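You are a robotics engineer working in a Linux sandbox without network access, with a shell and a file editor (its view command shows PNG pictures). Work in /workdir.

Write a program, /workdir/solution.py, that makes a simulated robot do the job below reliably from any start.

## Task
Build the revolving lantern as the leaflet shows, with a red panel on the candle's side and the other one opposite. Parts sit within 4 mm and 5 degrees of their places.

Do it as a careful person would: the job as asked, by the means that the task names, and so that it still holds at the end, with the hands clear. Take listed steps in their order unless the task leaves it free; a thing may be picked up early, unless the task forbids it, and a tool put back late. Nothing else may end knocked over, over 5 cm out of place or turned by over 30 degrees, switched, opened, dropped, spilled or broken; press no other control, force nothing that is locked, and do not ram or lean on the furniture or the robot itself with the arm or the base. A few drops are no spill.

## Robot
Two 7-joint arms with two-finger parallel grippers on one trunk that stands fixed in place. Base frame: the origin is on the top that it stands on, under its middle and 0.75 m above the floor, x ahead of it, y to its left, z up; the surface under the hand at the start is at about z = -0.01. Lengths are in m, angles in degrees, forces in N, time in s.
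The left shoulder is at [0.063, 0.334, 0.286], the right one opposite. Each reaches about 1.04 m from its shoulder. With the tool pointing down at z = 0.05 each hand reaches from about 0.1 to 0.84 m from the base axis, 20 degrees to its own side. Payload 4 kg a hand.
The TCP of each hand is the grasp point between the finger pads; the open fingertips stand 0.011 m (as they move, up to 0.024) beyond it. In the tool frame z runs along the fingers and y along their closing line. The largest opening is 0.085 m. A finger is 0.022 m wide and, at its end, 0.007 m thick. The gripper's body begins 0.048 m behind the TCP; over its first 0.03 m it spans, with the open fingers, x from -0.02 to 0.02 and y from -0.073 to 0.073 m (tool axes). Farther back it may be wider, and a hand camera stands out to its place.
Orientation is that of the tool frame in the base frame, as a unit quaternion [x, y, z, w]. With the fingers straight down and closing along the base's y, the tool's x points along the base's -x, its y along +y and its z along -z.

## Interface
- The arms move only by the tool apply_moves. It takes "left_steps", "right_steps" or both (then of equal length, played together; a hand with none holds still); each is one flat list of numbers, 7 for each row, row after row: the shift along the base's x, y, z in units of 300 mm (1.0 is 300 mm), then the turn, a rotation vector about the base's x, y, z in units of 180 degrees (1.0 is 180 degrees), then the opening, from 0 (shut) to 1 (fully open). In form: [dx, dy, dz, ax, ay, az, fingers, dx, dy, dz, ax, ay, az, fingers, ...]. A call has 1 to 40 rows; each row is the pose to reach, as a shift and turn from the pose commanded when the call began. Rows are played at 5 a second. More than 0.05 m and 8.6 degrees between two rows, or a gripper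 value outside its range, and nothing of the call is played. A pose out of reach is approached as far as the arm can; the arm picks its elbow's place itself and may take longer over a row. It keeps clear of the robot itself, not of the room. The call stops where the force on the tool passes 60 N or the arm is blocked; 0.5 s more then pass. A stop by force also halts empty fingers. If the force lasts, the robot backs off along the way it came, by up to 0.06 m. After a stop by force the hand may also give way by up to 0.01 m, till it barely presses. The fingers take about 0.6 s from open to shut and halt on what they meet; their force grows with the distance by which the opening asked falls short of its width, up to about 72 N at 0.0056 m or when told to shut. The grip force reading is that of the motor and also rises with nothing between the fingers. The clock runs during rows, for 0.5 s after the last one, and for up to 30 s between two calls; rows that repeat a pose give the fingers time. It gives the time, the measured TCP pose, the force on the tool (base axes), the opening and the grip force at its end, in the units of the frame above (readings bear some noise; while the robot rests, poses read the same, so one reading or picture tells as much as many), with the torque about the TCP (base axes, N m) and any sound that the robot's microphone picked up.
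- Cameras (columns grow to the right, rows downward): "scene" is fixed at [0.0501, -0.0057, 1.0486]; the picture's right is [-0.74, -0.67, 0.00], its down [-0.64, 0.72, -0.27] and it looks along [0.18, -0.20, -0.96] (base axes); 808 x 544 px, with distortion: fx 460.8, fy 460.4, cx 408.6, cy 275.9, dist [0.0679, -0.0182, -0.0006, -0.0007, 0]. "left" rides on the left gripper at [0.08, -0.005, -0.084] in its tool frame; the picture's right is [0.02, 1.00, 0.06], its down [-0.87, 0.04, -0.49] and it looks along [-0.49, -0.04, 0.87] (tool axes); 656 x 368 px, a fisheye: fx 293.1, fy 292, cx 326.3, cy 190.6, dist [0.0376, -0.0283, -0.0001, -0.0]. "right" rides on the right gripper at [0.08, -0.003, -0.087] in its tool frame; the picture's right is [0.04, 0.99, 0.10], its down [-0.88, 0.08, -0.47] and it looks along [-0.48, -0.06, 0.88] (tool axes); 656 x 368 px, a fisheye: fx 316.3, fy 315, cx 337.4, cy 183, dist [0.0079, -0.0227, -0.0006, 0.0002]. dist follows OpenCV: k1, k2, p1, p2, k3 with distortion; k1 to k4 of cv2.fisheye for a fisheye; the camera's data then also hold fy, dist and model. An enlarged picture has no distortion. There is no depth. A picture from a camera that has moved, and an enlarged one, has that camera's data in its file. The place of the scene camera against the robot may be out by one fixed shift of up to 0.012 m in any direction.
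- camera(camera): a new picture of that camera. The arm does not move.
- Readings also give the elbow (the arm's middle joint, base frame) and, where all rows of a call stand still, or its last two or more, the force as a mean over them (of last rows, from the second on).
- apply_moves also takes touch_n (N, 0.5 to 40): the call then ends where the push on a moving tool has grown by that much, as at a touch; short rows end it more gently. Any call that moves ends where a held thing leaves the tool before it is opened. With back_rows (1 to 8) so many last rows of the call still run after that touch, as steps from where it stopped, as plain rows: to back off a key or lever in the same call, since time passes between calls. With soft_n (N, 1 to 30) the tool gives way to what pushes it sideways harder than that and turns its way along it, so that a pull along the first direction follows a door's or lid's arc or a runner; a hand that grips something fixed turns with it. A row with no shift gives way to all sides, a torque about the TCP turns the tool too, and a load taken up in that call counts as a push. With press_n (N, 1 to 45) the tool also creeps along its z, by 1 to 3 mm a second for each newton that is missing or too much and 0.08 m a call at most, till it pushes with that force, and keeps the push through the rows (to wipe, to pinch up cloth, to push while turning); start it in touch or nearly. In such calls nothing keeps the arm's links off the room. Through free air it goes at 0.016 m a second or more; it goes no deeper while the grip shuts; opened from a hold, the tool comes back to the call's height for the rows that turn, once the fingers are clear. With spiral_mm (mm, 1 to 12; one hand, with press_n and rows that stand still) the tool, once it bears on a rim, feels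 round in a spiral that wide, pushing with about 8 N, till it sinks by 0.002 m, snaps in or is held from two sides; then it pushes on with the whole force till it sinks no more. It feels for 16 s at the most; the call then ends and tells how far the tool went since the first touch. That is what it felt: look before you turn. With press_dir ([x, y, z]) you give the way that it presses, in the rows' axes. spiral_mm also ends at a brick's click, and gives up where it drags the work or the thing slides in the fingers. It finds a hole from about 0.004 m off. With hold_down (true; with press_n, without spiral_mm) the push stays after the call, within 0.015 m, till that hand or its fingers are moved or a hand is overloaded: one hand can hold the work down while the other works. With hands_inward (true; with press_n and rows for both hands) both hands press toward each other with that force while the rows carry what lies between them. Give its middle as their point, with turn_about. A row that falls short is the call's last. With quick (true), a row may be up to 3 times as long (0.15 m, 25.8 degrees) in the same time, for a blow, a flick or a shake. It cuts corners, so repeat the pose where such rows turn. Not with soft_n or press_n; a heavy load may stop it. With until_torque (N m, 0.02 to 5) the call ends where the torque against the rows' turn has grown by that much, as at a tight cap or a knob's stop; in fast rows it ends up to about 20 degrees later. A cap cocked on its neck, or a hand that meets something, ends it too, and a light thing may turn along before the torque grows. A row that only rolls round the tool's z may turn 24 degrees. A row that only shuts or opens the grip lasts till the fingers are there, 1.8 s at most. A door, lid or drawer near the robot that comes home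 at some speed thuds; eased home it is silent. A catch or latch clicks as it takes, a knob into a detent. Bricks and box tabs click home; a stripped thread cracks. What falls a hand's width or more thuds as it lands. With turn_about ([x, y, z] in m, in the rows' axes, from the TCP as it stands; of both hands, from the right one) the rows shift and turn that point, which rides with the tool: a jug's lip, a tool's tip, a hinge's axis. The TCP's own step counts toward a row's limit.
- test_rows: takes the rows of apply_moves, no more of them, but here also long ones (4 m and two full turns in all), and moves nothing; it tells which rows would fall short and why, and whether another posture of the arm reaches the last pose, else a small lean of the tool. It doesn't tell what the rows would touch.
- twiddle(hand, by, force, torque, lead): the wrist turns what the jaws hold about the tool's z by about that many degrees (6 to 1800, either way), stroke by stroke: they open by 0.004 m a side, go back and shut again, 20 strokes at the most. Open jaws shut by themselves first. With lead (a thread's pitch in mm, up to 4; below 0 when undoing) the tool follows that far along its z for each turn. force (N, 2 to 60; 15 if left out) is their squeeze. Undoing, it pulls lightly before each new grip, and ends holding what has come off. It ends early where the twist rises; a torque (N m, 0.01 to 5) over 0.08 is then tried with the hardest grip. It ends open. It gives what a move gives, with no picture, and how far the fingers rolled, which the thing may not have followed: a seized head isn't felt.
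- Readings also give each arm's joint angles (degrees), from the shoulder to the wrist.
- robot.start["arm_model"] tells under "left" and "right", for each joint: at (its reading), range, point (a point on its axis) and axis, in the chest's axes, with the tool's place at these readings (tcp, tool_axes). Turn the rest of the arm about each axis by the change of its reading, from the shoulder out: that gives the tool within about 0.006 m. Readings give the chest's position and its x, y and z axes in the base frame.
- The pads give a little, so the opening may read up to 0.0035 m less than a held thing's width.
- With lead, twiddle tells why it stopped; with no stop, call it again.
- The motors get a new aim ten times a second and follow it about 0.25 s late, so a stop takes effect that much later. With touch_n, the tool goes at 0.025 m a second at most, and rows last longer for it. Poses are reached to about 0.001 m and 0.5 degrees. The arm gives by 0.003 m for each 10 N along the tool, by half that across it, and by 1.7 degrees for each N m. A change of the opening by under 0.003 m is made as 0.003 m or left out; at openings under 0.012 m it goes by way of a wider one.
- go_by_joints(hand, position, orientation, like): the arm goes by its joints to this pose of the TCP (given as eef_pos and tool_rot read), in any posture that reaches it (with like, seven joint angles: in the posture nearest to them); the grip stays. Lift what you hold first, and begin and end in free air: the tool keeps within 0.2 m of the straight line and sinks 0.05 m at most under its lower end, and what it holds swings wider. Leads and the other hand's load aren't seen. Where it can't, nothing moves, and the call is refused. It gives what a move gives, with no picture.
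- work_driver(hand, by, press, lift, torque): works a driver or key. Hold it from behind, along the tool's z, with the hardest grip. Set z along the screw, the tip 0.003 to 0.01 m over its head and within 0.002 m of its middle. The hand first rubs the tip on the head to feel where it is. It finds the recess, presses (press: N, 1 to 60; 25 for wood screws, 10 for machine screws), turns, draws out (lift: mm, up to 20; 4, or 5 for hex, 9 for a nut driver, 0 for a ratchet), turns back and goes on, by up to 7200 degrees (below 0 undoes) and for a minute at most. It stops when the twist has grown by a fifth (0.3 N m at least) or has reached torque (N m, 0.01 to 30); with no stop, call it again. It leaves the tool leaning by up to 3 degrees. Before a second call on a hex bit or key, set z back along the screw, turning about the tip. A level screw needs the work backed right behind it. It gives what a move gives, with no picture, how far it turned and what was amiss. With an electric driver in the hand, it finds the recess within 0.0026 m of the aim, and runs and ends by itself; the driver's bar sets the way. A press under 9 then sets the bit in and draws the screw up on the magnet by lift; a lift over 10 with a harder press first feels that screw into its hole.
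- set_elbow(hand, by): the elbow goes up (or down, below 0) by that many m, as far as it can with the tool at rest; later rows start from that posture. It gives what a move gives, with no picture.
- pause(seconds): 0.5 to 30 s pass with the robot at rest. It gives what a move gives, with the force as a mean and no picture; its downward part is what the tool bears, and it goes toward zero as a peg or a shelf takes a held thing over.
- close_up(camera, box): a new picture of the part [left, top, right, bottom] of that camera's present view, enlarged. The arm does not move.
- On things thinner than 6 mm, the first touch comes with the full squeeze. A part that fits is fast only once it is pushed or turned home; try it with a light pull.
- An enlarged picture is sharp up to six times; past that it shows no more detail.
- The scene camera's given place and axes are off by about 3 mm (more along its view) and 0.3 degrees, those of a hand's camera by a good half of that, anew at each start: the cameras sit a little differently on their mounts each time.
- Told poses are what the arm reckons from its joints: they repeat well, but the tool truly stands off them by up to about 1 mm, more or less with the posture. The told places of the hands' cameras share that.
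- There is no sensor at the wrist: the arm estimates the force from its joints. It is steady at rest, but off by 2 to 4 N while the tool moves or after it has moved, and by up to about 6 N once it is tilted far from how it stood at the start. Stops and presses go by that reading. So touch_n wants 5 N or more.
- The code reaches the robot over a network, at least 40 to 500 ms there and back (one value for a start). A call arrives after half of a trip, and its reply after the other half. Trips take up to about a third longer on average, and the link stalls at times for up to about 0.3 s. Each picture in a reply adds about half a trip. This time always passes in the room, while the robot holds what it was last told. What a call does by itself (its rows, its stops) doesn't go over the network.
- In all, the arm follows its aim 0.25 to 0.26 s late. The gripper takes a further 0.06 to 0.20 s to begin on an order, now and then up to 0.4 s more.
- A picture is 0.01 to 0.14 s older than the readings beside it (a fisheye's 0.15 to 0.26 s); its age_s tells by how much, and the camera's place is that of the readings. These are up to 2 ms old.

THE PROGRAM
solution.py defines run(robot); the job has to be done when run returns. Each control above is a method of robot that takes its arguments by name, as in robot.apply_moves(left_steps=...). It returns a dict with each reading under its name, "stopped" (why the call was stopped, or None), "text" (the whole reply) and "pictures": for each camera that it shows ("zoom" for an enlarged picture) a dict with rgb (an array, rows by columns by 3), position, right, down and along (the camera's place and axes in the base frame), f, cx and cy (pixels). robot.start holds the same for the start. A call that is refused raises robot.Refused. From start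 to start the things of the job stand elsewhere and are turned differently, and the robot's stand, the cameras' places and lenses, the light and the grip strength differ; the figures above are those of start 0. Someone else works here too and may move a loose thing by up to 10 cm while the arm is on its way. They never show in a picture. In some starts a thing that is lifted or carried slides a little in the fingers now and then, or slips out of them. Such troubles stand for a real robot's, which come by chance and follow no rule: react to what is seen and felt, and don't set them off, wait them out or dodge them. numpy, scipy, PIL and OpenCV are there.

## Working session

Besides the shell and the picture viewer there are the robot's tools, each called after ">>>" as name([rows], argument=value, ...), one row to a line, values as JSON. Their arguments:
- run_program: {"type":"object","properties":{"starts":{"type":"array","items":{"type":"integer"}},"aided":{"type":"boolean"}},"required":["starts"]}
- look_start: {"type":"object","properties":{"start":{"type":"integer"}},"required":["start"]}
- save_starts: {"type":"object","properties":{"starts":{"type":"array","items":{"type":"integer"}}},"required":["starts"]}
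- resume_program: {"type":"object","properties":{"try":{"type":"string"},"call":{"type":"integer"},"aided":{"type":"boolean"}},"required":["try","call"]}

Start 0 reads:
time_s: 0.0
left_eef_pos: [0.5432, -0.0315, 0.3202]
left_tool_rot: [0.0, 1.0, 0.0, 0.001]
left_force: [0.0, 0.0, 0.0]
left_wrist_torque: [0.0, 0.0, 0.0]
left_gripper_width: 0.0853
left_gripper_force: 0.1
left_joint angles: [34.8, 44.1, -5.8, 38.7, 4.1, 97.3, 141.5]
left_elbow: [0.3033, 0.168, 0.589]
right_eef_pos: [0.4624, -0.5188, 0.271]
right_tool_rot: [0.001, 1.0, 0.0, 0.0]
right_force: [0.0, 0.0, 0.0]
right_wrist_torque: [0.0, 0.0, 0.0]
right_gripper_width: 0.0853
right_gripper_force: 0.1
right_joint angles: [0.2, 22.4, 37.0, 89.1, -13.9, 73.1, -141.4]
right_elbow: [0.2239, -0.3361, 0.6731]
chest position: [-0.0, 0.0, 0.2857]
chest axes: [[1.0, 0.0, 0.0], [0.0, 1.0, 0.0], [0.0, 0.0, 1.0]]
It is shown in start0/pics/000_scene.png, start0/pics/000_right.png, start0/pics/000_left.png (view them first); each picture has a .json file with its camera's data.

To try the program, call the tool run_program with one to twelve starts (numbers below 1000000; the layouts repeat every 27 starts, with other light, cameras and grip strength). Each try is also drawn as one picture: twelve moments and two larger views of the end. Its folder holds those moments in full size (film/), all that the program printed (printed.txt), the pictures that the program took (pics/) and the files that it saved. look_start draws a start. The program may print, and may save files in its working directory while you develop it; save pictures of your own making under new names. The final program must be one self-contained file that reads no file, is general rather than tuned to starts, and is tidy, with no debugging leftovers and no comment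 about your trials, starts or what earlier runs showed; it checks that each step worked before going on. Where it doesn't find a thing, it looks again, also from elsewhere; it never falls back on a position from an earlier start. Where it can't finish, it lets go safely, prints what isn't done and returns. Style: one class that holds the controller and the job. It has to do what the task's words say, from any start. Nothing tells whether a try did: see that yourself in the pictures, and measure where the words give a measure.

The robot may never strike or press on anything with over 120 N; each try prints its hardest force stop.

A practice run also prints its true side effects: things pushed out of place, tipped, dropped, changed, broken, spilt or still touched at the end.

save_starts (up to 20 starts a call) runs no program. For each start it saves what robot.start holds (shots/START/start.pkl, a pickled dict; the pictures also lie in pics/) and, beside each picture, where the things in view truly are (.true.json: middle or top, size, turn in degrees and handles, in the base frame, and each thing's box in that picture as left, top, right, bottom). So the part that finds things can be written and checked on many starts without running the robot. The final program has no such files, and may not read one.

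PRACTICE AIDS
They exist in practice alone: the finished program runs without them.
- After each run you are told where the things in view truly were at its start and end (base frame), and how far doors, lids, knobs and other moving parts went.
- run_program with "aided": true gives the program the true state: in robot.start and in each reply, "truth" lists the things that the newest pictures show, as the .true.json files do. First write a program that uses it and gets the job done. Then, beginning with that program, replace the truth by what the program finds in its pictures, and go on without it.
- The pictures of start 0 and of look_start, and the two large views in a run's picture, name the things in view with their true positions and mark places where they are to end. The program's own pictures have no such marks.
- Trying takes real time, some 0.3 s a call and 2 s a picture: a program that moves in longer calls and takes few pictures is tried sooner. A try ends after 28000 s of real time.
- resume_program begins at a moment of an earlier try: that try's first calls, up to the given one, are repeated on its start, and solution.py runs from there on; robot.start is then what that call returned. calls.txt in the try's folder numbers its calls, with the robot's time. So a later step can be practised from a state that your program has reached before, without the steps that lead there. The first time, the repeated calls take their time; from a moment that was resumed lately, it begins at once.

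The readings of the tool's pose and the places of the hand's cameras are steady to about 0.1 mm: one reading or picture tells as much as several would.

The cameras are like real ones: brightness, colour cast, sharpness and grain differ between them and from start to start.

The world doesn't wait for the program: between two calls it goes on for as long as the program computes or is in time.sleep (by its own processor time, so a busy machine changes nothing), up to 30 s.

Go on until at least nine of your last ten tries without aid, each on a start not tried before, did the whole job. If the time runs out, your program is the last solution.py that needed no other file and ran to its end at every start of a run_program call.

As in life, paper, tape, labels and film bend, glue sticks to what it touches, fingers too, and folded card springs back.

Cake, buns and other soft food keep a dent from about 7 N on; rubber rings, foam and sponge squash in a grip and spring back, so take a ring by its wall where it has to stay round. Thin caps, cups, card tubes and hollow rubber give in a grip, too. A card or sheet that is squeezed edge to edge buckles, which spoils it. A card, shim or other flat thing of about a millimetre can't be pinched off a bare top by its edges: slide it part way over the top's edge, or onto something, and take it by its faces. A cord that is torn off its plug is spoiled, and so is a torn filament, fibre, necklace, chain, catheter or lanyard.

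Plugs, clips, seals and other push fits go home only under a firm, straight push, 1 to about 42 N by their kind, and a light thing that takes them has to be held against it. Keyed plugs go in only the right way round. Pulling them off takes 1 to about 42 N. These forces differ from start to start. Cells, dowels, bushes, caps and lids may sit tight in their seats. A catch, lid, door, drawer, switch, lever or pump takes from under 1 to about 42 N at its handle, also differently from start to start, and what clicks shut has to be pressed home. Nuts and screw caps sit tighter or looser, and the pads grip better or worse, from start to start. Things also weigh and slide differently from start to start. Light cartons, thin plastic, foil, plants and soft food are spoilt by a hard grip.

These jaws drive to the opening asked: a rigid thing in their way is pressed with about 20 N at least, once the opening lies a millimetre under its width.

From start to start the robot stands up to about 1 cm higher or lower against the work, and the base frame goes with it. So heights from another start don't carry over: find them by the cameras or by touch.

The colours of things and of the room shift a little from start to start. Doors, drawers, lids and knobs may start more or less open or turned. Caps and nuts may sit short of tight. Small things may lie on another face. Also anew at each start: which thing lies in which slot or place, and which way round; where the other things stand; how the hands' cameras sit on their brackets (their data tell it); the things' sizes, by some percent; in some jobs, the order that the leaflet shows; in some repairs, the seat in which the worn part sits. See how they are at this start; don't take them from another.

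```bash
cd /workdir && ls -laR . | head -50 && cat start0/pics/*.json; nproc; free -g; python3 -c "import cv2, scipy, numpy; print(cv2.__version__, scipy.__version__, numpy.__version__)"
```

```text
.:
total 16
drwxr-xr-x  4 agent agent 4096 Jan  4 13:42 .
drwxr-xr-x 22 root  root  4096 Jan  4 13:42 ..
drwxr-xr-x  2 agent agent 4096 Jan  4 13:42 pics
drwxr-xr-x  3 agent agent 4096 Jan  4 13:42 start0

./pics:
total 8
drwxr-xr-x 2 agent agent 4096 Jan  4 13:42 .
drwxr-xr-x 4 agent agent 4096 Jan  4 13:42 ..

./start0:
total 12
drwxr-xr-x 3 agent agent 4096 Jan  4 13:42 .
drwxr-xr-x 4 agent agent 4096 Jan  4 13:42 ..
drwxr-xr-x 2 agent agent 4096 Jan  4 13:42 pics

./start0/pics:
total 1264
drwxr-xr-x 2 agent agent   4096 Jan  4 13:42 .
drwxr-xr-x 3 agent agent   4096 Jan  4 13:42 ..
-rw-r--r-- 1 agent agent    275 Jan  1  1970 000_left.json
-rw-r--r-- 1 agent agent 333089 Jan  1  1970 000_left.png
-rw-r--r-- 1 agent agent    277 Jan  1  1970 000_right.json
-rw-r--r-- 1 agent agent 358359 Jan  1  1970 000_right.png
-rw-r--r-- 1 agent agent    279 Jan  1  1970 000_scene.json
-rw-r--r-- 1 agent agent 574067 Jan  1  1970 000_scene.png
{"position": [0.4634, -0.0376, 0.4053], "right": [-0.0186, 0.9982, -0.0584], "down": [0.8723, 0.0447, 0.487], "along": [0.4887, -0.0418, -0.8714], "f": 293.1, "cx": 326.3, "cy": 190.6, "fy": 292.0, "dist": [0.0376, -0.0283, -0.0001, -0.0], "model": "fisheye", "age_s": 0.176}{"position": [0.3831, -0.5215, 0.3583], "right": [-0.0434, 0.9947, -0.0936], "down": [0.8773, 0.0828, 0.4727], "along": [0.478, -0.0616, -0.8762], "f": 316.3, "cx": 337.4, "cy": 183.0, "fy": 315.0, "dist": [0.0079, -0.0227, -0.0006, 0.0002], "model": "fisheye", "age_s": 0.187}{"position": [0.0501, -0.0057, 1.0486], "right": [-0.7427, -0.6696, 0.0], "down": [-0.6448, 0.7152,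 -0.2696], "along": [0.1805, -0.2002, -0.963], "f": 460.8, "cx": 408.6, "cy": 275.9, "fy": 460.4, "dist": [0.0679, -0.0182, -0.0006, -0.0007, 0], "model": "radial", "age_s": 0.103}2
               total        used        free      shared  buff/cache   available
Mem:               3           0           3           0           0           3
Swap:              0           0           0
4.12.0 1.16.1 2.3.5
```

View /workdir/start0/pics/000_scene.png

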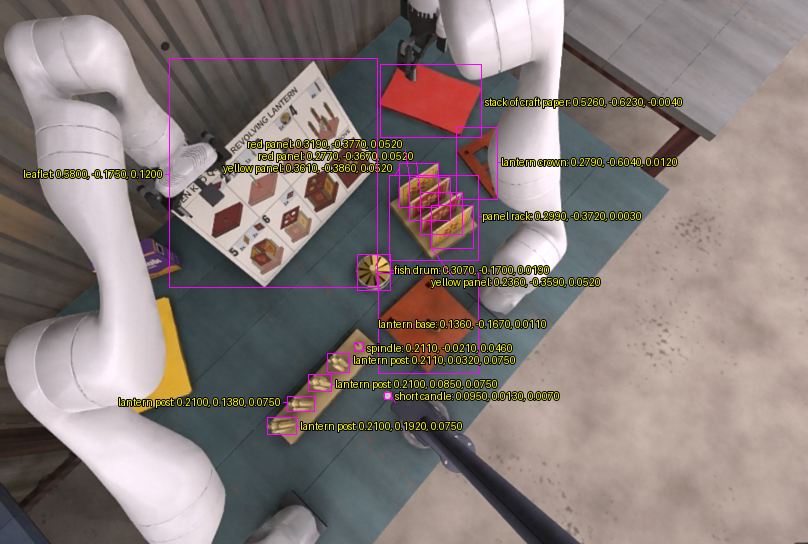

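View /workdir/start0/pics/000_right.png

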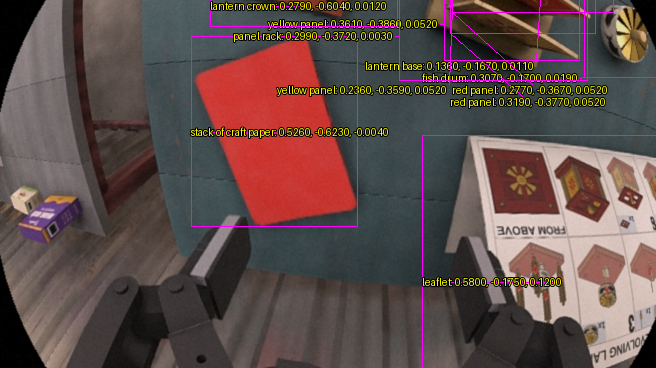

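View /workdir/start0/pics/000_left.png

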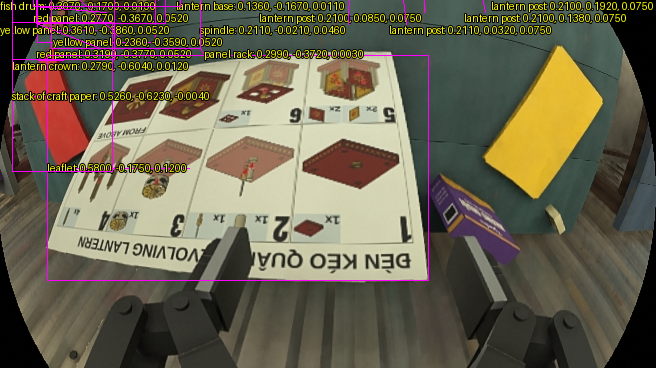

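>>> save_starts(starts=[0,1,2,3,4,5,6,7,8,9,10,11,12,13])

```text
shots/0: start.pkl, pics/000_scene.true.json, pics/000_right.true.json, pics/000_left.true.json
shots/1: start.pkl, pics/000_scene.true.json, pics/000_right.true.json, pics/000_left.true.json
shots/2: start.pkl, pics/000_scene.true.json, pics/000_right.true.json, pics/000_left.true.json
shots/3: start.pkl, pics/000_scene.true.json, pics/000_right.true.json, pics/000_left.true.json
shots/4: start.pkl, pics/000_scene.true.json, pics/000_right.true.json, pics/000_left.true.json
shots/5: start.pkl, pics/000_scene.true.json, pics/000_right.true.json, pics/000_left.true.json
shots/6: start.pkl, pics/000_scene.true.json, pics/000_right.true.json, pics/000_left.true.json
shots/7: start.pkl, pics/000_scene.true.json, pics/000_right.true.json, pics/000_left.true.json
shots/8: start.pkl, pics/000_scene.true.json, pics/000_right.true.json, pics/000_left.true.json
shots/9: start.pkl, pics/000_scene.true.json, pics/000_right.true.json, pics/000_left.true.json
shots/10: start.pkl, pics/000_scene.true.json, pics/000_right.true.json, pics/000_left.true.json
shots/11: start.pkl, pics/000_scene.true.json, pics/000_right.true.json, pics/000_left.true.json
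shots/12: start.pkl, pics/000_scene.true.json, pics/000_right.true.json, pics/000_left.true.json
shots/13: start.pkl, pics/000_scene.true.json, pics/000_right.true.json, pics/000_left.true.json
```

>>> look_start(start=1)

```text
time_s: 0.0
left_eef_pos: [0.438, 0.1399, 0.2974]
left_tool_rot: [0.0, 1.0, 0.0, 0.0]
left_force: [0.0, 0.0, 0.0]
left_wrist_torque: [0.0, 0.0, 0.0]
left_gripper_width: 0.0851
left_gripper_force: 0.0
left_joint angles: [-1.0, 20.9, -39.2, 87.6, 13.5, 76.3, 140.5]
left_elbow: [0.206, 0.339, 0.68]
right_eef_pos: [0.4794, -0.2565, 0.2554]
right_tool_rot: [0.0, 1.0, 0.001, 0.001]
right_force: [0.0, 0.0, 0.0]
right_wrist_torque: [0.0, 0.0, 0.0]
right_gripper_width: 0.0851
right_gripper_force: 0.0
right_joint angles: [-34.1, 38.2, -75.2, 92.2, 37.5, 79.0, 134.4]
right_elbow: [0.2659, -0.4819, 0.6199]
chest position: [0.0002, 0.0001, 0.2859]
chest axes: [[1.0, -0.0001, 0.0], [0.0001, 1.0, 0.0], [0.0, 0.0, 1.0]]
pictures: runs/002_start1/pics/000_scene.png, runs/002_start1/pics/000_right.png, runs/002_start1/pics/000_left.png
```

```bash
cd /workdir && cat shots/0/pics/000_scene.true.json; echo; python3 -c "
import pickle
d=pickle.load(open('shots/0/start.pkl','rb'))
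for k,v in d.items():
    if k=='pictures':
        for c,p in v.items():
            print(c,{a:(b if a!='rgb' else b.shape) for a,b in p.items()})
    else: print(k,v)
"
```

```text
{"time_s": 0.0, "things": [{"name": "lantern base", "centre": [0.136, -0.167, 0.011], "size": [0.16, 0.16, 0.04], "yaw": -94.0, "tilt": 0, "foot_top_z": [-0.01, 0.031], "box": [378, 273, 478, 373]}, {"name": "lantern post", "centre": [0.21, 0.192, 0.075], "size": [0.019, 0.019, 0.157], "yaw": 179.0, "tilt": 0, "foot_top_z": [-0.003, 0.153], "box": [267, 417, 296, 434]}, {"name": "lantern post", "centre": [0.21, 0.138, 0.075], "size": [0.019, 0.019, 0.157], "yaw": 178.0, "tilt": 0, "foot_top_z": [-0.003, 0.153], "box": [287, 396, 314, 411]}, {"name": "lantern post", "centre": [0.21, 0.085, 0.075], "size": [0.019, 0.019, 0.157], "yaw": 90.0, "tilt": 0, "foot_top_z": [-0.003, 0.153], "box": [308, 374, 331, 391]}, {"name": "lantern post", "centre": [0.211, 0.032, 0.075], "size": [0.019, 0.019, 0.157], "yaw": 0.0, "tilt": 0, "foot_top_z": [-0.003, 0.153], "box": [327, 353, 349, 372]}, {"name": "spindle", "centre": [0.211, -0.021, 0.046], "size": [0.017, 0.017, 0.098], "yaw": 99.0, "tilt": 0, "foot_top_z": [-0.003, 0.095], "box": [354, 342, 363, 351]}, {"name": "short candle", "centre": [0.095, 0.013, 0.007], "size": [0.015, 0.015, 0.034], "yaw": 166.0, "tilt": 0, "foot_top_z": [-0.01, 0.025], "box": [384, 392, 391, 399]}, {"name": "fish drum", "centre": [0.307, -0.17, 0.019], "size": [0.077, 0.077, 0.058], "yaw": -19.0, "tilt": 0, "foot_top_z": [-0.01, 0.048], "box": [357, 254, 390, 290]}, {"name": "red panel", "centre": [0.277, -0.367, 0.052], "size": [0.109, 0.004, 0.115], "yaw": 78.0, "tilt": 1, "foot_top_z": [-0.005, 0.11], "box": [420, 192, 462, 234]}, {"name": "yellow panel", "centre": [0.361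, -0.386, 0.052], "size": [0.109, 0.004, 0.115], "yaw": 78.0, "tilt": 0, "foot_top_z": [-0.005, 0.11], "box": [399, 163, 438, 207]}, {"name": "yellow panel", "centre": [0.236, -0.359, 0.052], "size": [0.109, 0.004, 0.115], "yaw": -102.0, "tilt": 0, "foot_top_z": [-0.005, 0.11], "box": [431, 205, 473, 248]}, {"name": "red panel", "centre": [0.319, -0.377, 0.052], "size": [0.109, 0.004, 0.115], "yaw": -102.0, "tilt": 0, "foot_top_z": [-0.005, 0.11], "box": [409, 177, 450, 220]}, {"name": "lantern crown", "centre": [0.279, -0.604, 0.012], "size": [0.153, 0.153, 0.043], "yaw": -14.0, "tilt": 0, "foot_top_z": [-0.01, 0.033], "box": [456, 127, 497, 199]}, {"name": "leaflet", "centre": [0.58, -0.175, 0.12], "size": [0.41, 0.188, 0.259], "yaw": -87.0, "tilt": 0, "foot_top_z": [-0.01, 0.249], "box": [169, 58, 377, 287]}, {"name": "stack of craft paper", "centre": [0.526, -0.623, -0.004], "size": [0.146, 0.225, 0.011], "yaw": -71.0, "tilt": 0, "foot_top_z": [-0.01, 0.002], "box": [380, 64, 481, 137]}, {"name": "panel rack", "centre": [0.299, -0.372, 0.003], "size": [0.138, 0.17, 0.026], "yaw": -102.0, "tilt": 0, "foot_top_z": [-0.01, 0.016], "box": [389, 175, 478, 260]}]}
stopped None
text time_s: 0.0
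left_eef_pos: [0.5432, -0.0315, 0.3202]
left_tool_rot: [0.0, 1.0, 0.0, 0.001]
left_force: [0.0, 0.0, 0.0]
left_wrist_torque: [0.0, 0.0, 0.0]
left_gripper_width: 0.0853
left_gripper_force: 0.1
left_joint angles: [34.8, 44.1, -5.8, 38.7, 4.1, 97.3, 141.5]
left_elbow: [0.3033, 0.168, 0.589]
right_eef_pos: [0.4624, -0.5188, 0.271]
right_tool_rot: [0.001, 1.0, 0.0, 0.0]
right_force: [0.0, 0.0, 0.0]
right_wrist_torque: [0.0, 0.0, 0.0]
right_gripper_width: 0.0853
right_gripper_force: 0.1
right_joint angles: [0.2, 22.4, 37.0, 89.1, -13.9, 73.1, -141.4]
right_elbow: [0.2239, -0.3361, 0.6731]
chest position: [-0.0, 0.0, 0.2857]
chest axes: [[1.0, 0.0, 0.0], [0.0, 1.0, 0.0], [0.0, 0.0, 1.0]]
time_s 0.0
left_eef_pos [0.5432, -0.0315, 0.3202]
left_tool_rot [0.0, 1.0, 0.0, 0.001]
left_force [0.0, 0.0, 0.0]
left_wrist_torque [0.0, 0.0, 0.0]
left_gripper_width 0.0853
left_gripper_force 0.1
left_joint angles [34.8, 44.1, -5.8, 38.7, 4.1, 97.3, 141.5]
left_elbow [0.3033, 0.168, 0.589]
right_eef_pos [0.4624, -0.5188, 0.271]
right_tool_rot [0.001, 1.0, 0.0, 0.0]
right_force [0.0, 0.0, 0.0]
right_wrist_torque [0.0, 0.0, 0.0]
right_gripper_width 0.0853
right_gripper_force 0.1
right_joint angles [0.2, 22.4, 37.0, 89.1, -13.9, 73.1, -141.4]
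right_elbow [0.2239, -0.3361, 0.6731]
chest position [-0.0, 0.0, 0.2857]
chest axes [[1.0, 0.0, 0.0], [0.0, 1.0, 0.0], [0.0, 0.0, 1.0]]
scene {'position': array([ 0.0501, -0.0057,  1.0486]), 'right': array([-0.7427, -0.6696,  0.    ]), 'down': array([-0.6448,  0.7152, -0.2696]), 'along': array([ 0.1805, -0.2002, -0.963 ]), 'f': 460.8, 'cx': 408.6, 'cy': 275.9, 'fy': 460.4, 'dist': array([ 0.0679, -0.0182, -0.0006, -0.0007,  0.    ]), 'model': 'radial', 'age_s': 0.103, 'rgb': (544, 808, 3)}
right {'position': array([ 0.3831, -0.5215,  0.3583]), 'right': array([-0.0434,  0.9947, -0.0936]), 'down': array([0.8773, 0.0828, 0.4727]), 'along': array([ 0.478 , -0.0616, -0.8762]), 'f': 316.3, 'cx': 337.4, 'cy': 183.0, 'fy': 315.0, 'dist': array([ 0.0079, -0.0227, -0.0006,  0.0002]), 'model': 'fisheye', 'age_s': 0.187, 'rgb': (368, 656, 3)}
left {'position': array([ 0.4634, -0.0376,  0.4053]), 'right': array([-0.0186,  0.9982, -0.0584]), 'down': array([0.8723, 0.0447, 0.487 ]), 'along': array([ 0.4887, -0.0418, -0.8714]), 'f': 293.1, 'cx': 326.3, 'cy': 190.6, 'fy': 292.0, 'dist': array([ 0.0376, -0.0283, -0.0001, -0.    ]), 'model': 'fisheye', 'age_s': 0.176, 'rgb': (368, 656, 3)}
arm_model {'left': {'at': [34.8, 44.06, -5.79, 38.66, 4.1, 97.33, 141.51], 'range': [[-175.0, 175.0], [-126.0, 126.0], [-175.0, 175.0], [2.0, 145.0], [-175.0, 175.0], [-117.0, 117.0], [-175.0, 175.0]], 'point': [[0.06, 0.33, -0.1283], [0.0631, 0.3344, 0.0], [0.1868, 0.2561, 0.1512], [0.303, 0.1677, 0.3028], [0.4608, 0.0342, 0.3302], [0.543, -0.0312, 0.3438], [0.5431, -0.0314, 0.1764]], 'axis': [[0.0, 0.0, -1.0], [0.5708, 0.8211, 0.0], [0.571, -0.3969, 0.7186], [0.6274, 0.7755, -0.0702], [0.7766, -0.6166, 0.1289], [0.6217, 0.7832, 0.0007], [0.0014, -0.0002, -1.0]], 'slides': [False, False, False, False, False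, False, False], 'tcp': [0.5433, -0.0314, 0.0343], 'tool_axes': [[-1.0, -0.0008, -0.0014], [-0.0008, 1.0, -0.0002], [0.0014, -0.0002, -1.0]]}, 'right': {'at': [0.21, 22.42, 36.98, 89.15, -13.9, 73.11, -141.38], 'range': [[-175.0, 175.0], [-126.0, 126.0], [-175.0, 175.0], [2.0, 145.0], [-175.0, 175.0], [-117.0, 117.0], [-175.0, 175.0]], 'point': [[0.06, -0.33, -0.1283], [0.06, -0.3354, 0.0], [0.1403, -0.3415, 0.1945], [0.224, -0.336, 0.3875], [0.3831, -0.4557, 0.3255], [0.4623, -0.519, 0.2946], [0.4624, -0.5188, 0.1272]], 'axis': [[0.0, 0.0, 1.0], [-0.0037, 1.0, 0.0], [-0.3813, -0.0014, -0.9244], [0.5531, 0.8009, -0.2294], [-0.7463, 0.5987, 0.2909], [0.6259, 0.7799, 0.0004], [0.0, -0.0005, 1.0]], 'slides': [False, False, False, False, False, False, False], 'tcp': [0.4624, -0.5187, -0.0149], 'tool_axes': [[-1.0, 0.0022, 0.0], [0.0022, 1.0, 0.0005], [0.0, 0.0005, -1.0]]}}
```

View /workdir/runs/002_start1/pics/000_scene.png

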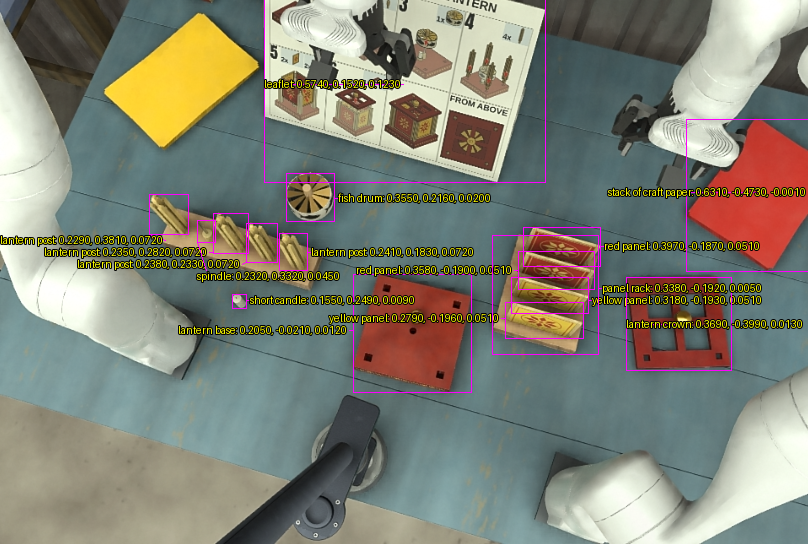

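```bash
cd /workdir && mkdir -p tmp && cat > tmp/mont.py <<'E'
import pickle,cv2,numpy as np,json,sys
ss=[int(a) for a in sys.argv[2:]]
ims=[]
for s in ss:
    d=pickle.load(open(f'shots/{s}/start.pkl','rb'))
    im=d['pictures']['scene']['rgb'][:,:,::-1].copy()
    cv2.putText(im,str(s),(10,30),0,1,(255,255,255),2)
    ims.append(cv2.resize(im,(808,544)))
while len(ims)%2: ims.append(np.zeros_like(ims[0]))
cv2.imwrite(sys.argv[1],np.vstack([np.hstack(ims[i:i+2]) for i in range(0,len(ims),2)]))
E
python3 tmp/mont.py tmp/m1.png 2 3 4 5 6 7; python3 tmp/mont.py tmp/m2.png 8 9 10 11 12 13
python3 - <<'E'
import pickle,json
for s in range(14):
    d=pickle.load(open(f'/workdir/shots/{s}/start.pkl','rb'))
    p=d['pictures']['scene']
    print('==',s,p['position'],p['along'],p['f'],p['rgb'].shape,d['left_eef_pos'],d['right_eef_pos'])
    if s<7:
      for t in json.load(open(f'/workdir/shots/{s}/pics/000_scene.true.json'))['things']:
        print('  ',t['name'],t['centre'],t['size'],t['yaw'],t['tilt'],t['foot_top_z'])
E
```

```text
== 0 [ 0.0501 -0.0057  1.0486] [ 0.1805 -0.2002 -0.963 ] 460.8 (544, 808, 3) [0.5432, -0.0315, 0.3202] [0.4624, -0.5188, 0.271]
   lantern base [0.136, -0.167, 0.011] [0.16, 0.16, 0.04] -94.0 0 [-0.01, 0.031]
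   lantern post [0.21, 0.192, 0.075] [0.019, 0.019, 0.157] 179.0 0 [-0.003, 0.153]
   lantern post [0.21, 0.138, 0.075] [0.019, 0.019, 0.157] 178.0 0 [-0.003, 0.153]
   lantern post [0.21, 0.085, 0.075] [0.019, 0.019, 0.157] 90.0 0 [-0.003, 0.153]
   lantern post [0.211, 0.032, 0.075] [0.019, 0.019, 0.157] 0.0 0 [-0.003, 0.153]
   spindle [0.211, -0.021, 0.046] [0.017, 0.017, 0.098] 99.0 0 [-0.003, 0.095]
   short candle [0.095, 0.013, 0.007] [0.015, 0.015, 0.034] 166.0 0 [-0.01, 0.025]
   fish drum [0.307, -0.17, 0.019] [0.077, 0.077, 0.058] -19.0 0 [-0.01, 0.048]
   red panel [0.277, -0.367, 0.052] [0.109, 0.004, 0.115] 78.0 1 [-0.005, 0.11]
   yellow panel [0.361, -0.386, 0.052] [0.109, 0.004, 0.115] 78.0 0 [-0.005, 0.11]
   yellow panel [0.236, -0.359, 0.052] [0.109, 0.004, 0.115] -102.0 0 [-0.005, 0.11]
   red panel [0.319, -0.377, 0.052] [0.109, 0.004, 0.115] -102.0 0 [-0.005, 0.11]
   lantern crown [0.279, -0.604, 0.012] [0.153, 0.153, 0.043] -14.0 0 [-0.01, 0.033]
   leaflet [0.58, -0.175, 0.12] [0.41, 0.188, 0.259] -87.0 0 [-0.01, 0.249]
   stack of craft paper [0.526, -0.623, -0.004] [0.146, 0.225, 0.011] -71.0 0 [-0.01, 0.002]
   panel rack [0.299, -0.372, 0.003] [0.138, 0.17, 0.026] -102.0 0 [-0.01, 0.016]
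== 1 [-0.0071 -0.107   1.0626] [ 0.2715  0.1029 -0.9569] 702.4 (544, 808, 3) [0.438, 0.1399, 0.2974] [0.4794, -0.2565, 0.2554]
   lantern base [0.205, -0.021, 0.012] [0.149, 0.149, 0.038] 97.0 0 [-0.007, 0.031]
   lantern post [0.229, 0.381, 0.072] [0.018, 0.018, 0.146] 97.0 0 [-0.001, 0.145]
   lantern post [0.241, 0.183, 0.072] [0.018, 0.018, 0.146] -176.0 0 [-0.001, 0.145]
   lantern post [0.235, 0.282, 0.072] [0.018, 0.018, 0.146] 90.0 0 [-0.001, 0.145]
   lantern post [0.238, 0.233, 0.072] [0.018, 0.018, 0.146] -87.0 0 [-0.001, 0.145]
   spindle [0.232, 0.332, 0.045] [0.016, 0.016, 0.091] -8.0 0 [-0.001, 0.09]
   short candle [0.155, 0.249, 0.009] [0.014, 0.014, 0.032] -16.0 0 [-0.007, 0.025]
   fish drum [0.355, 0.216, 0.02] [0.072, 0.072, 0.054] 6.0 0 [-0.007, 0.047]
   red panel [0.397, -0.187, 0.051] [0.101, 0.004, 0.107] -86.0 0 [-0.003, 0.104]
   yellow panel [0.318, -0.193, 0.051] [0.101, 0.004, 0.107] 94.0 0 [-0.003, 0.104]
   yellow panel [0.279, -0.196, 0.051] [0.101, 0.004, 0.107] -86.0 0 [-0.003, 0.104]
   red panel [0.358, -0.19, 0.051] [0.101, 0.004, 0.107] 94.0 0 [-0.003, 0.104]
   lantern crown [0.369, -0.399, 0.013] [0.143, 0.143, 0.04] 112.0 0 [-0.007, 0.033]
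   leaflet [0.574, 0.152, 0.123] [0.411, 0.188, 0.259] -86.0 0 [-0.007, 0.253]
   panel rack [0.338, -0.192, 0.005] [0.129, 0.159, 0.024] -86.0 0 [-0.007, 0.017]
   stack of craft paper [0.631, -0.473, -0.001] [0.151, 0.219, 0.012] -107.0 0 [-0.007, 0.006]
== 2 [ 0.0509 -0.0446  1.0888] [ 0.2162  0.0354 -0.9757] 518.9 (544, 808, 3) [0.5385, 0.0721, 0.3065] [0.4269, -0.4207, 0.2521]
   lantern base [0.341, -0.104, 0.015] [0.156, 0.156, 0.039] 178.0 0 [-0.005, 0.034]
   lantern post [0.1, 0.214, 0.077] [0.019, 0.019, 0.153] 95.0 0 [0.001, 0.154]
   lantern post [0.115, 0.007, 0.077] [0.019, 0.019, 0.153] -86.0 0 [0.001, 0.154]
   lantern post [0.108, 0.11, 0.077] [0.019, 0.019, 0.153] 94.0 0 [0.001, 0.154]
   lantern post [0.112, 0.059, 0.077] [0.019, 0.019, 0.153] 94.0 0 [0.001, 0.154]
   spindle [0.104, 0.162, 0.049] [0.017, 0.017, 0.095] 174.0 0 [0.001, 0.097]
   short candle [0.375, 0.248, 0.011] [0.015, 0.015, 0.033] -102.0 0 [-0.005, 0.028]
   fish drum [0.091, -0.156, 0.023] [0.075, 0.075, 0.056] -130.0 0 [-0.005, 0.051]
   red panel [0.372, -0.315, 0.055] [0.106, 0.004, 0.112] -84.0 1 [-0.001, 0.111]
   yellow panel [0.33, -0.319, 0.055] [0.106, 0.004, 0.112] -84.0 1 [-0.001, 0.111]
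   yellow panel [0.289, -0.323, 0.055] [0.106, 0.004, 0.112] -84.0 1 [-0.001, 0.111]
   red panel [0.415, -0.31, 0.055] [0.106, 0.004, 0.112] -84.0 1 [-0.001, 0.111]
   lantern crown [0.306, -0.502, 0.016] [0.149, 0.149, 0.042] -105.0 0 [-0.005, 0.036]
   panel rack [0.352, -0.317, 0.007] [0.135, 0.166, 0.025] -84.0 0 [-0.005, 0.02]
   leaflet [0.599, -0.098, 0.122] [0.403, 0.185, 0.255] -101.0 0 [-0.005, 0.249]
   mosquito coil box [0.655, 0.297, 0.057] [0.125, 0.034, 0.125] -120.0 90 [-0.005, 0.12]
== 3 [-0.074  -0.0208  1.1417] [ 0.2925 -0.1555 -0.9435] 677.0 (544, 808, 3) [0.4522, -0.0832, 0.3] [0.375, -0.4811, 0.3419]
   lantern base [0.331, -0.161, 0.015] [0.144, 0.144, 0.036] -119.0 0 [-0.003, 0.033]
   lantern post [0.18, 0.129, 0.073] [0.017, 0.017, 0.141] 85.0 0 [0.002, 0.143]
   lantern post [0.179, 0.082, 0.073] [0.017, 0.017, 0.141] 89.0 0 [0.002, 0.143]
   lantern post [0.178, 0.034, 0.073] [0.017, 0.017, 0.141] 84.0 0 [0.002, 0.143]
   lantern post [0.176, -0.062, 0.073] [0.017, 0.017, 0.141] -91.0 0 [0.002, 0.143]
   spindle [0.177, -0.014, 0.047] [0.015, 0.015, 0.088] 173.0 0 [0.002, 0.091]
   short candle [0.416, 0.171, 0.012] [0.013, 0.013, 0.031] 99.0 0 [-0.003, 0.027]
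   fish drum [0.345, 0.352, 0.023] [0.069, 0.069, 0.052] 169.0 0 [-0.003, 0.048]
   red panel [0.207, -0.375, 0.052] [0.098, 0.003, 0.103] 102.0 1 [0.001, 0.104]
   yellow panel [0.169, -0.383, 0.052] [0.098, 0.003, 0.103] 102.0 1 [0.001, 0.104]
   yellow panel [0.244, -0.367, 0.052] [0.098, 0.003, 0.103] 102.0 1 [0.001, 0.104]
   red panel [0.284, -0.359, 0.052] [0.098, 0.003, 0.103] 102.0 1 [0.001, 0.104]
   lantern crown [0.264, -0.565, 0.016] [0.138, 0.138, 0.038] -120.0 0 [-0.003, 0.035]
   leaflet [0.592, -0.094, 0.136] [0.442, 0.202, 0.279] -74.0 0 [-0.003, 0.276]
   panel rack [0.226, -0.371, 0.008] [0.124, 0.153, 0.023] -78.0 0 [-0.003, 0.02]
   post rack [0.178, 0.034, 0.01] [0.239, 0.057, 0.027] -91.0 0 [-0.003, 0.024]
== 4 [-0.0646  0.0189  1.145 ] [ 0.2708 -0.1304 -0.9538] 751.8 (544, 808, 3) [0.3758, -0.0129, 0.3356] [0.4331, -0.4507, 0.2594]
   lantern base [0.319, -0.163, 0.011] [0.158, 0.158, 0.04] -105.0 0 [-0.009, 0.031]
   lantern post [0.226, 0.184, 0.074] [0.019, 0.019, 0.155] -6.0 0 [-0.003, 0.152]
   lantern post [0.219, 0.132, 0.074] [0.019, 0.019, 0.155] 82.0 0 [-0.003, 0.152]
   lantern post [0.197, -0.025, 0.074] [0.019, 0.019, 0.155] 82.0 0 [-0.003, 0.152]
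   lantern post [0.211, 0.079, 0.074] [0.019, 0.019, 0.155] 85.0 0 [-0.003, 0.152]
   spindle [0.204, 0.027, 0.045] [0.017, 0.017, 0.097] 96.0 0 [-0.003, 0.094]
   short candle [0.275, 0.339, 0.007] [0.015, 0.015, 0.034] 38.0 0 [-0.009, 0.024]
   fish drum [0.345, 0.255, 0.019] [0.076, 0.076, 0.057] 35.0 0 [-0.009, 0.047]
   red panel [0.284, -0.351, 0.052] [0.108, 0.004, 0.114] 69.0 0 [-0.005, 0.109]
   yellow panel [0.322, -0.366, 0.052] [0.108, 0.004, 0.114] 69.0 1 [-0.005, 0.109]
   yellow panel [0.363, -0.382, 0.052] [0.108, 0.004, 0.114] 69.0 0 [-0.005, 0.109]
   red panel [0.402, -0.397, 0.052] [0.108, 0.004, 0.114] 69.0 0 [-0.005, 0.109]
   lantern crown [0.372, -0.619, 0.012] [0.152, 0.152, 0.042] -81.0 0 [-0.009, 0.033]
   panel rack [0.343, -0.374, 0.003] [0.137, 0.169, 0.025] -111.0 0 [-0.009, 0.016]
   leaflet [0.601, -0.178, 0.122] [0.417, 0.191, 0.263] -100.0 0 [-0.009, 0.254]
   post rack [0.211, 0.079, 0.005] [0.264, 0.063, 0.03] -98.0 0 [-0.009, 0.02]
== 5 [-0.1272 -0.3803  0.9385] [ 0.3087  0.5955 -0.7417] 675.0 (544, 808, 3) [0.4899, 0.5231, 0.3031] [0.3742, 0.0379, 0.3233]
   lantern base [0.309, 0.129, 0.01] [0.153, 0.153, 0.039] -127.0 0 [-0.009, 0.03]
   lantern post [0.237, 0.5, 0.072] [0.018, 0.018, 0.15] 74.0 0 [-0.003, 0.148]
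   lantern post [0.223, 0.451, 0.072] [0.018, 0.018, 0.15] -108.0 0 [-0.003, 0.148]
   lantern post [0.209, 0.402, 0.072] [0.018, 0.018, 0.15] 76.0 0 [-0.003, 0.148]
   lantern post [0.181, 0.304, 0.072] [0.018, 0.018, 0.15] 74.0 0 [-0.003, 0.148]
   spindle [0.195, 0.353, 0.044] [0.016, 0.016, 0.094] 2.0 0 [-0.003, 0.091]
   short candle [0.419, 0.55, 0.007] [0.014, 0.014, 0.033] -70.0 0 [-0.009, 0.024]
   fish drum [0.134, 0.146, 0.019] [0.074, 0.074, 0.055] -123.0 0 [-0.009, 0.046]
   red panel [0.235, -0.06, 0.05] [0.104, 0.004, 0.11] -103.0 1 [-0.005, 0.106]
   yellow panel [0.193, -0.05, 0.05] [0.104, 0.004, 0.11] 77.0 1 [-0.005, 0.106]
   yellow panel [0.156, -0.042, 0.05] [0.104, 0.004, 0.11] -103.0 1 [-0.005, 0.106]
   red panel [0.275, -0.07, 0.05] [0.104, 0.004, 0.11] 77.0 1 [-0.005, 0.106]
   lantern crown [0.327, -0.288, 0.011] [0.147, 0.147, 0.041] 96.0 0 [-0.009, 0.032]
   stack of craft paper [0.629, 0.553, -0.003] [0.142, 0.194, 0.013] -50.0 0 [-0.009, 0.004]
   leaflet [0.594, 0.198, 0.116] [0.395, 0.181, 0.25] -95.0 0 [-0.009, 0.241]
   mosquito coil box [0.758, 0.471, 0.055] [0.128, 0.034, 0.128] -134.0 0 [-0.009, 0.119]
== 6 [-0.0352  0.0095  1.049 ] [ 0.2641 -0.26   -0.9288] 528.8 (544, 808, 3) [0.3714, -0.056, 0.2526] [0.4025, -0.5603, 0.3228]
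   lantern base [0.333, -0.122, 0.018] [0.158, 0.158, 0.04] 104.0 0 [-0.002, 0.038]
   lantern post [0.174, 0.231, 0.081] [0.019, 0.019, 0.155] -75.0 0 [0.004, 0.159]
   lantern post [0.191, 0.181, 0.081] [0.019, 0.019, 0.155] -68.0 0 [0.004, 0.159]
   lantern post [0.243, 0.031, 0.082] [0.019, 0.019, 0.155] -161.0 0 [0.004, 0.159]
   lantern post [0.226, 0.081, 0.081] [0.019, 0.019, 0.155] 21.0 0 [0.004, 0.159]
   spindle [0.209, 0.131, 0.052] [0.017, 0.017, 0.097] 112.0 0 [0.004, 0.101]
   short candle [0.414, 0.029, 0.014] [0.015, 0.015, 0.034] -44.0 0 [-0.002, 0.031]
   fish drum [0.132, -0.172, 0.026] [0.076, 0.076, 0.057] 45.0 0 [-0.002, 0.055]
   red panel [0.189, -0.322, 0.059] [0.108, 0.004, 0.114] -92.0 0 [0.002, 0.116]
   yellow panel [0.147, -0.321, 0.059] [0.108, 0.004, 0.114] -92.0 0 [0.002, 0.116]
   yellow panel [0.274, -0.325, 0.059] [0.108, 0.004, 0.114] 88.0 0 [0.002, 0.116]
   red panel [0.232, -0.324, 0.059] [0.108, 0.004, 0.114] 88.0 0 [0.002, 0.116]
   lantern crown [0.378, -0.538, 0.019] [0.152, 0.152, 0.042] -17.0 0 [-0.002, 0.04]
   leaflet [0.578, -0.193, 0.139] [0.447, 0.205, 0.282] -82.0 0 [-0.002, 0.28]
   post rack [0.209, 0.131, 0.012] [0.264, 0.063, 0.03] -71.0 0 [-0.002, 0.027]
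   panel rack [0.211, -0.323, 0.01] [0.137, 0.169, 0.025] -92.0 0 [-0.002, 0.023]
== 7 [-0.2084  0.1513  0.7636] [ 0.5901 -0.3787 -0.713 ] 654.1 (544, 808, 3) [0.5425, -0.0317, 0.3144] [0.4283, -0.4887, 0.3106]
== 8 [-0.2593 -0.3963  1.3737] [ 0.2753  0.1384 -0.9513] 721.1 (544, 808, 3) [0.376, -0.0098, 0.2619] [0.4684, -0.5084, 0.2918]
== 9 [-0.0665 -0.0678  1.0978] [ 0.3022  0.1311 -0.9442] 713.8 (544, 808, 3) [0.437, 0.3237, 0.2587] [0.4413, -0.1287, 0.2701]
== 10 [-0.1068 -0.1357  1.1182] [ 0.2428 -0.0822 -0.9666] 615.4 (544, 808, 3) [0.5418, -0.0368, 0.3026] [0.438, -0.6122, 0.2905]
== 11 [-0.049  -0.1432  1.1448] [ 0.1323 -0.0501 -0.9899] 657.9 (544, 808, 3) [0.3757, -0.0195, 0.2509] [0.4545, -0.5231, 0.304]
== 12 [-0.1268 -0.2868  1.1447] [ 0.2871  0.1187 -0.9505] 617.0 (544, 808, 3) [0.3744, -0.0385, 0.2377] [0.4539, -0.6, 0.2675]
== 13 [-0.0837  0.0793  1.1108] [ 0.2485 -0.0619 -0.9667] 605.5 (544, 808, 3) [0.3668, 0.0862, 0.3334] [0.4266, -0.1722, 0.3201]
```

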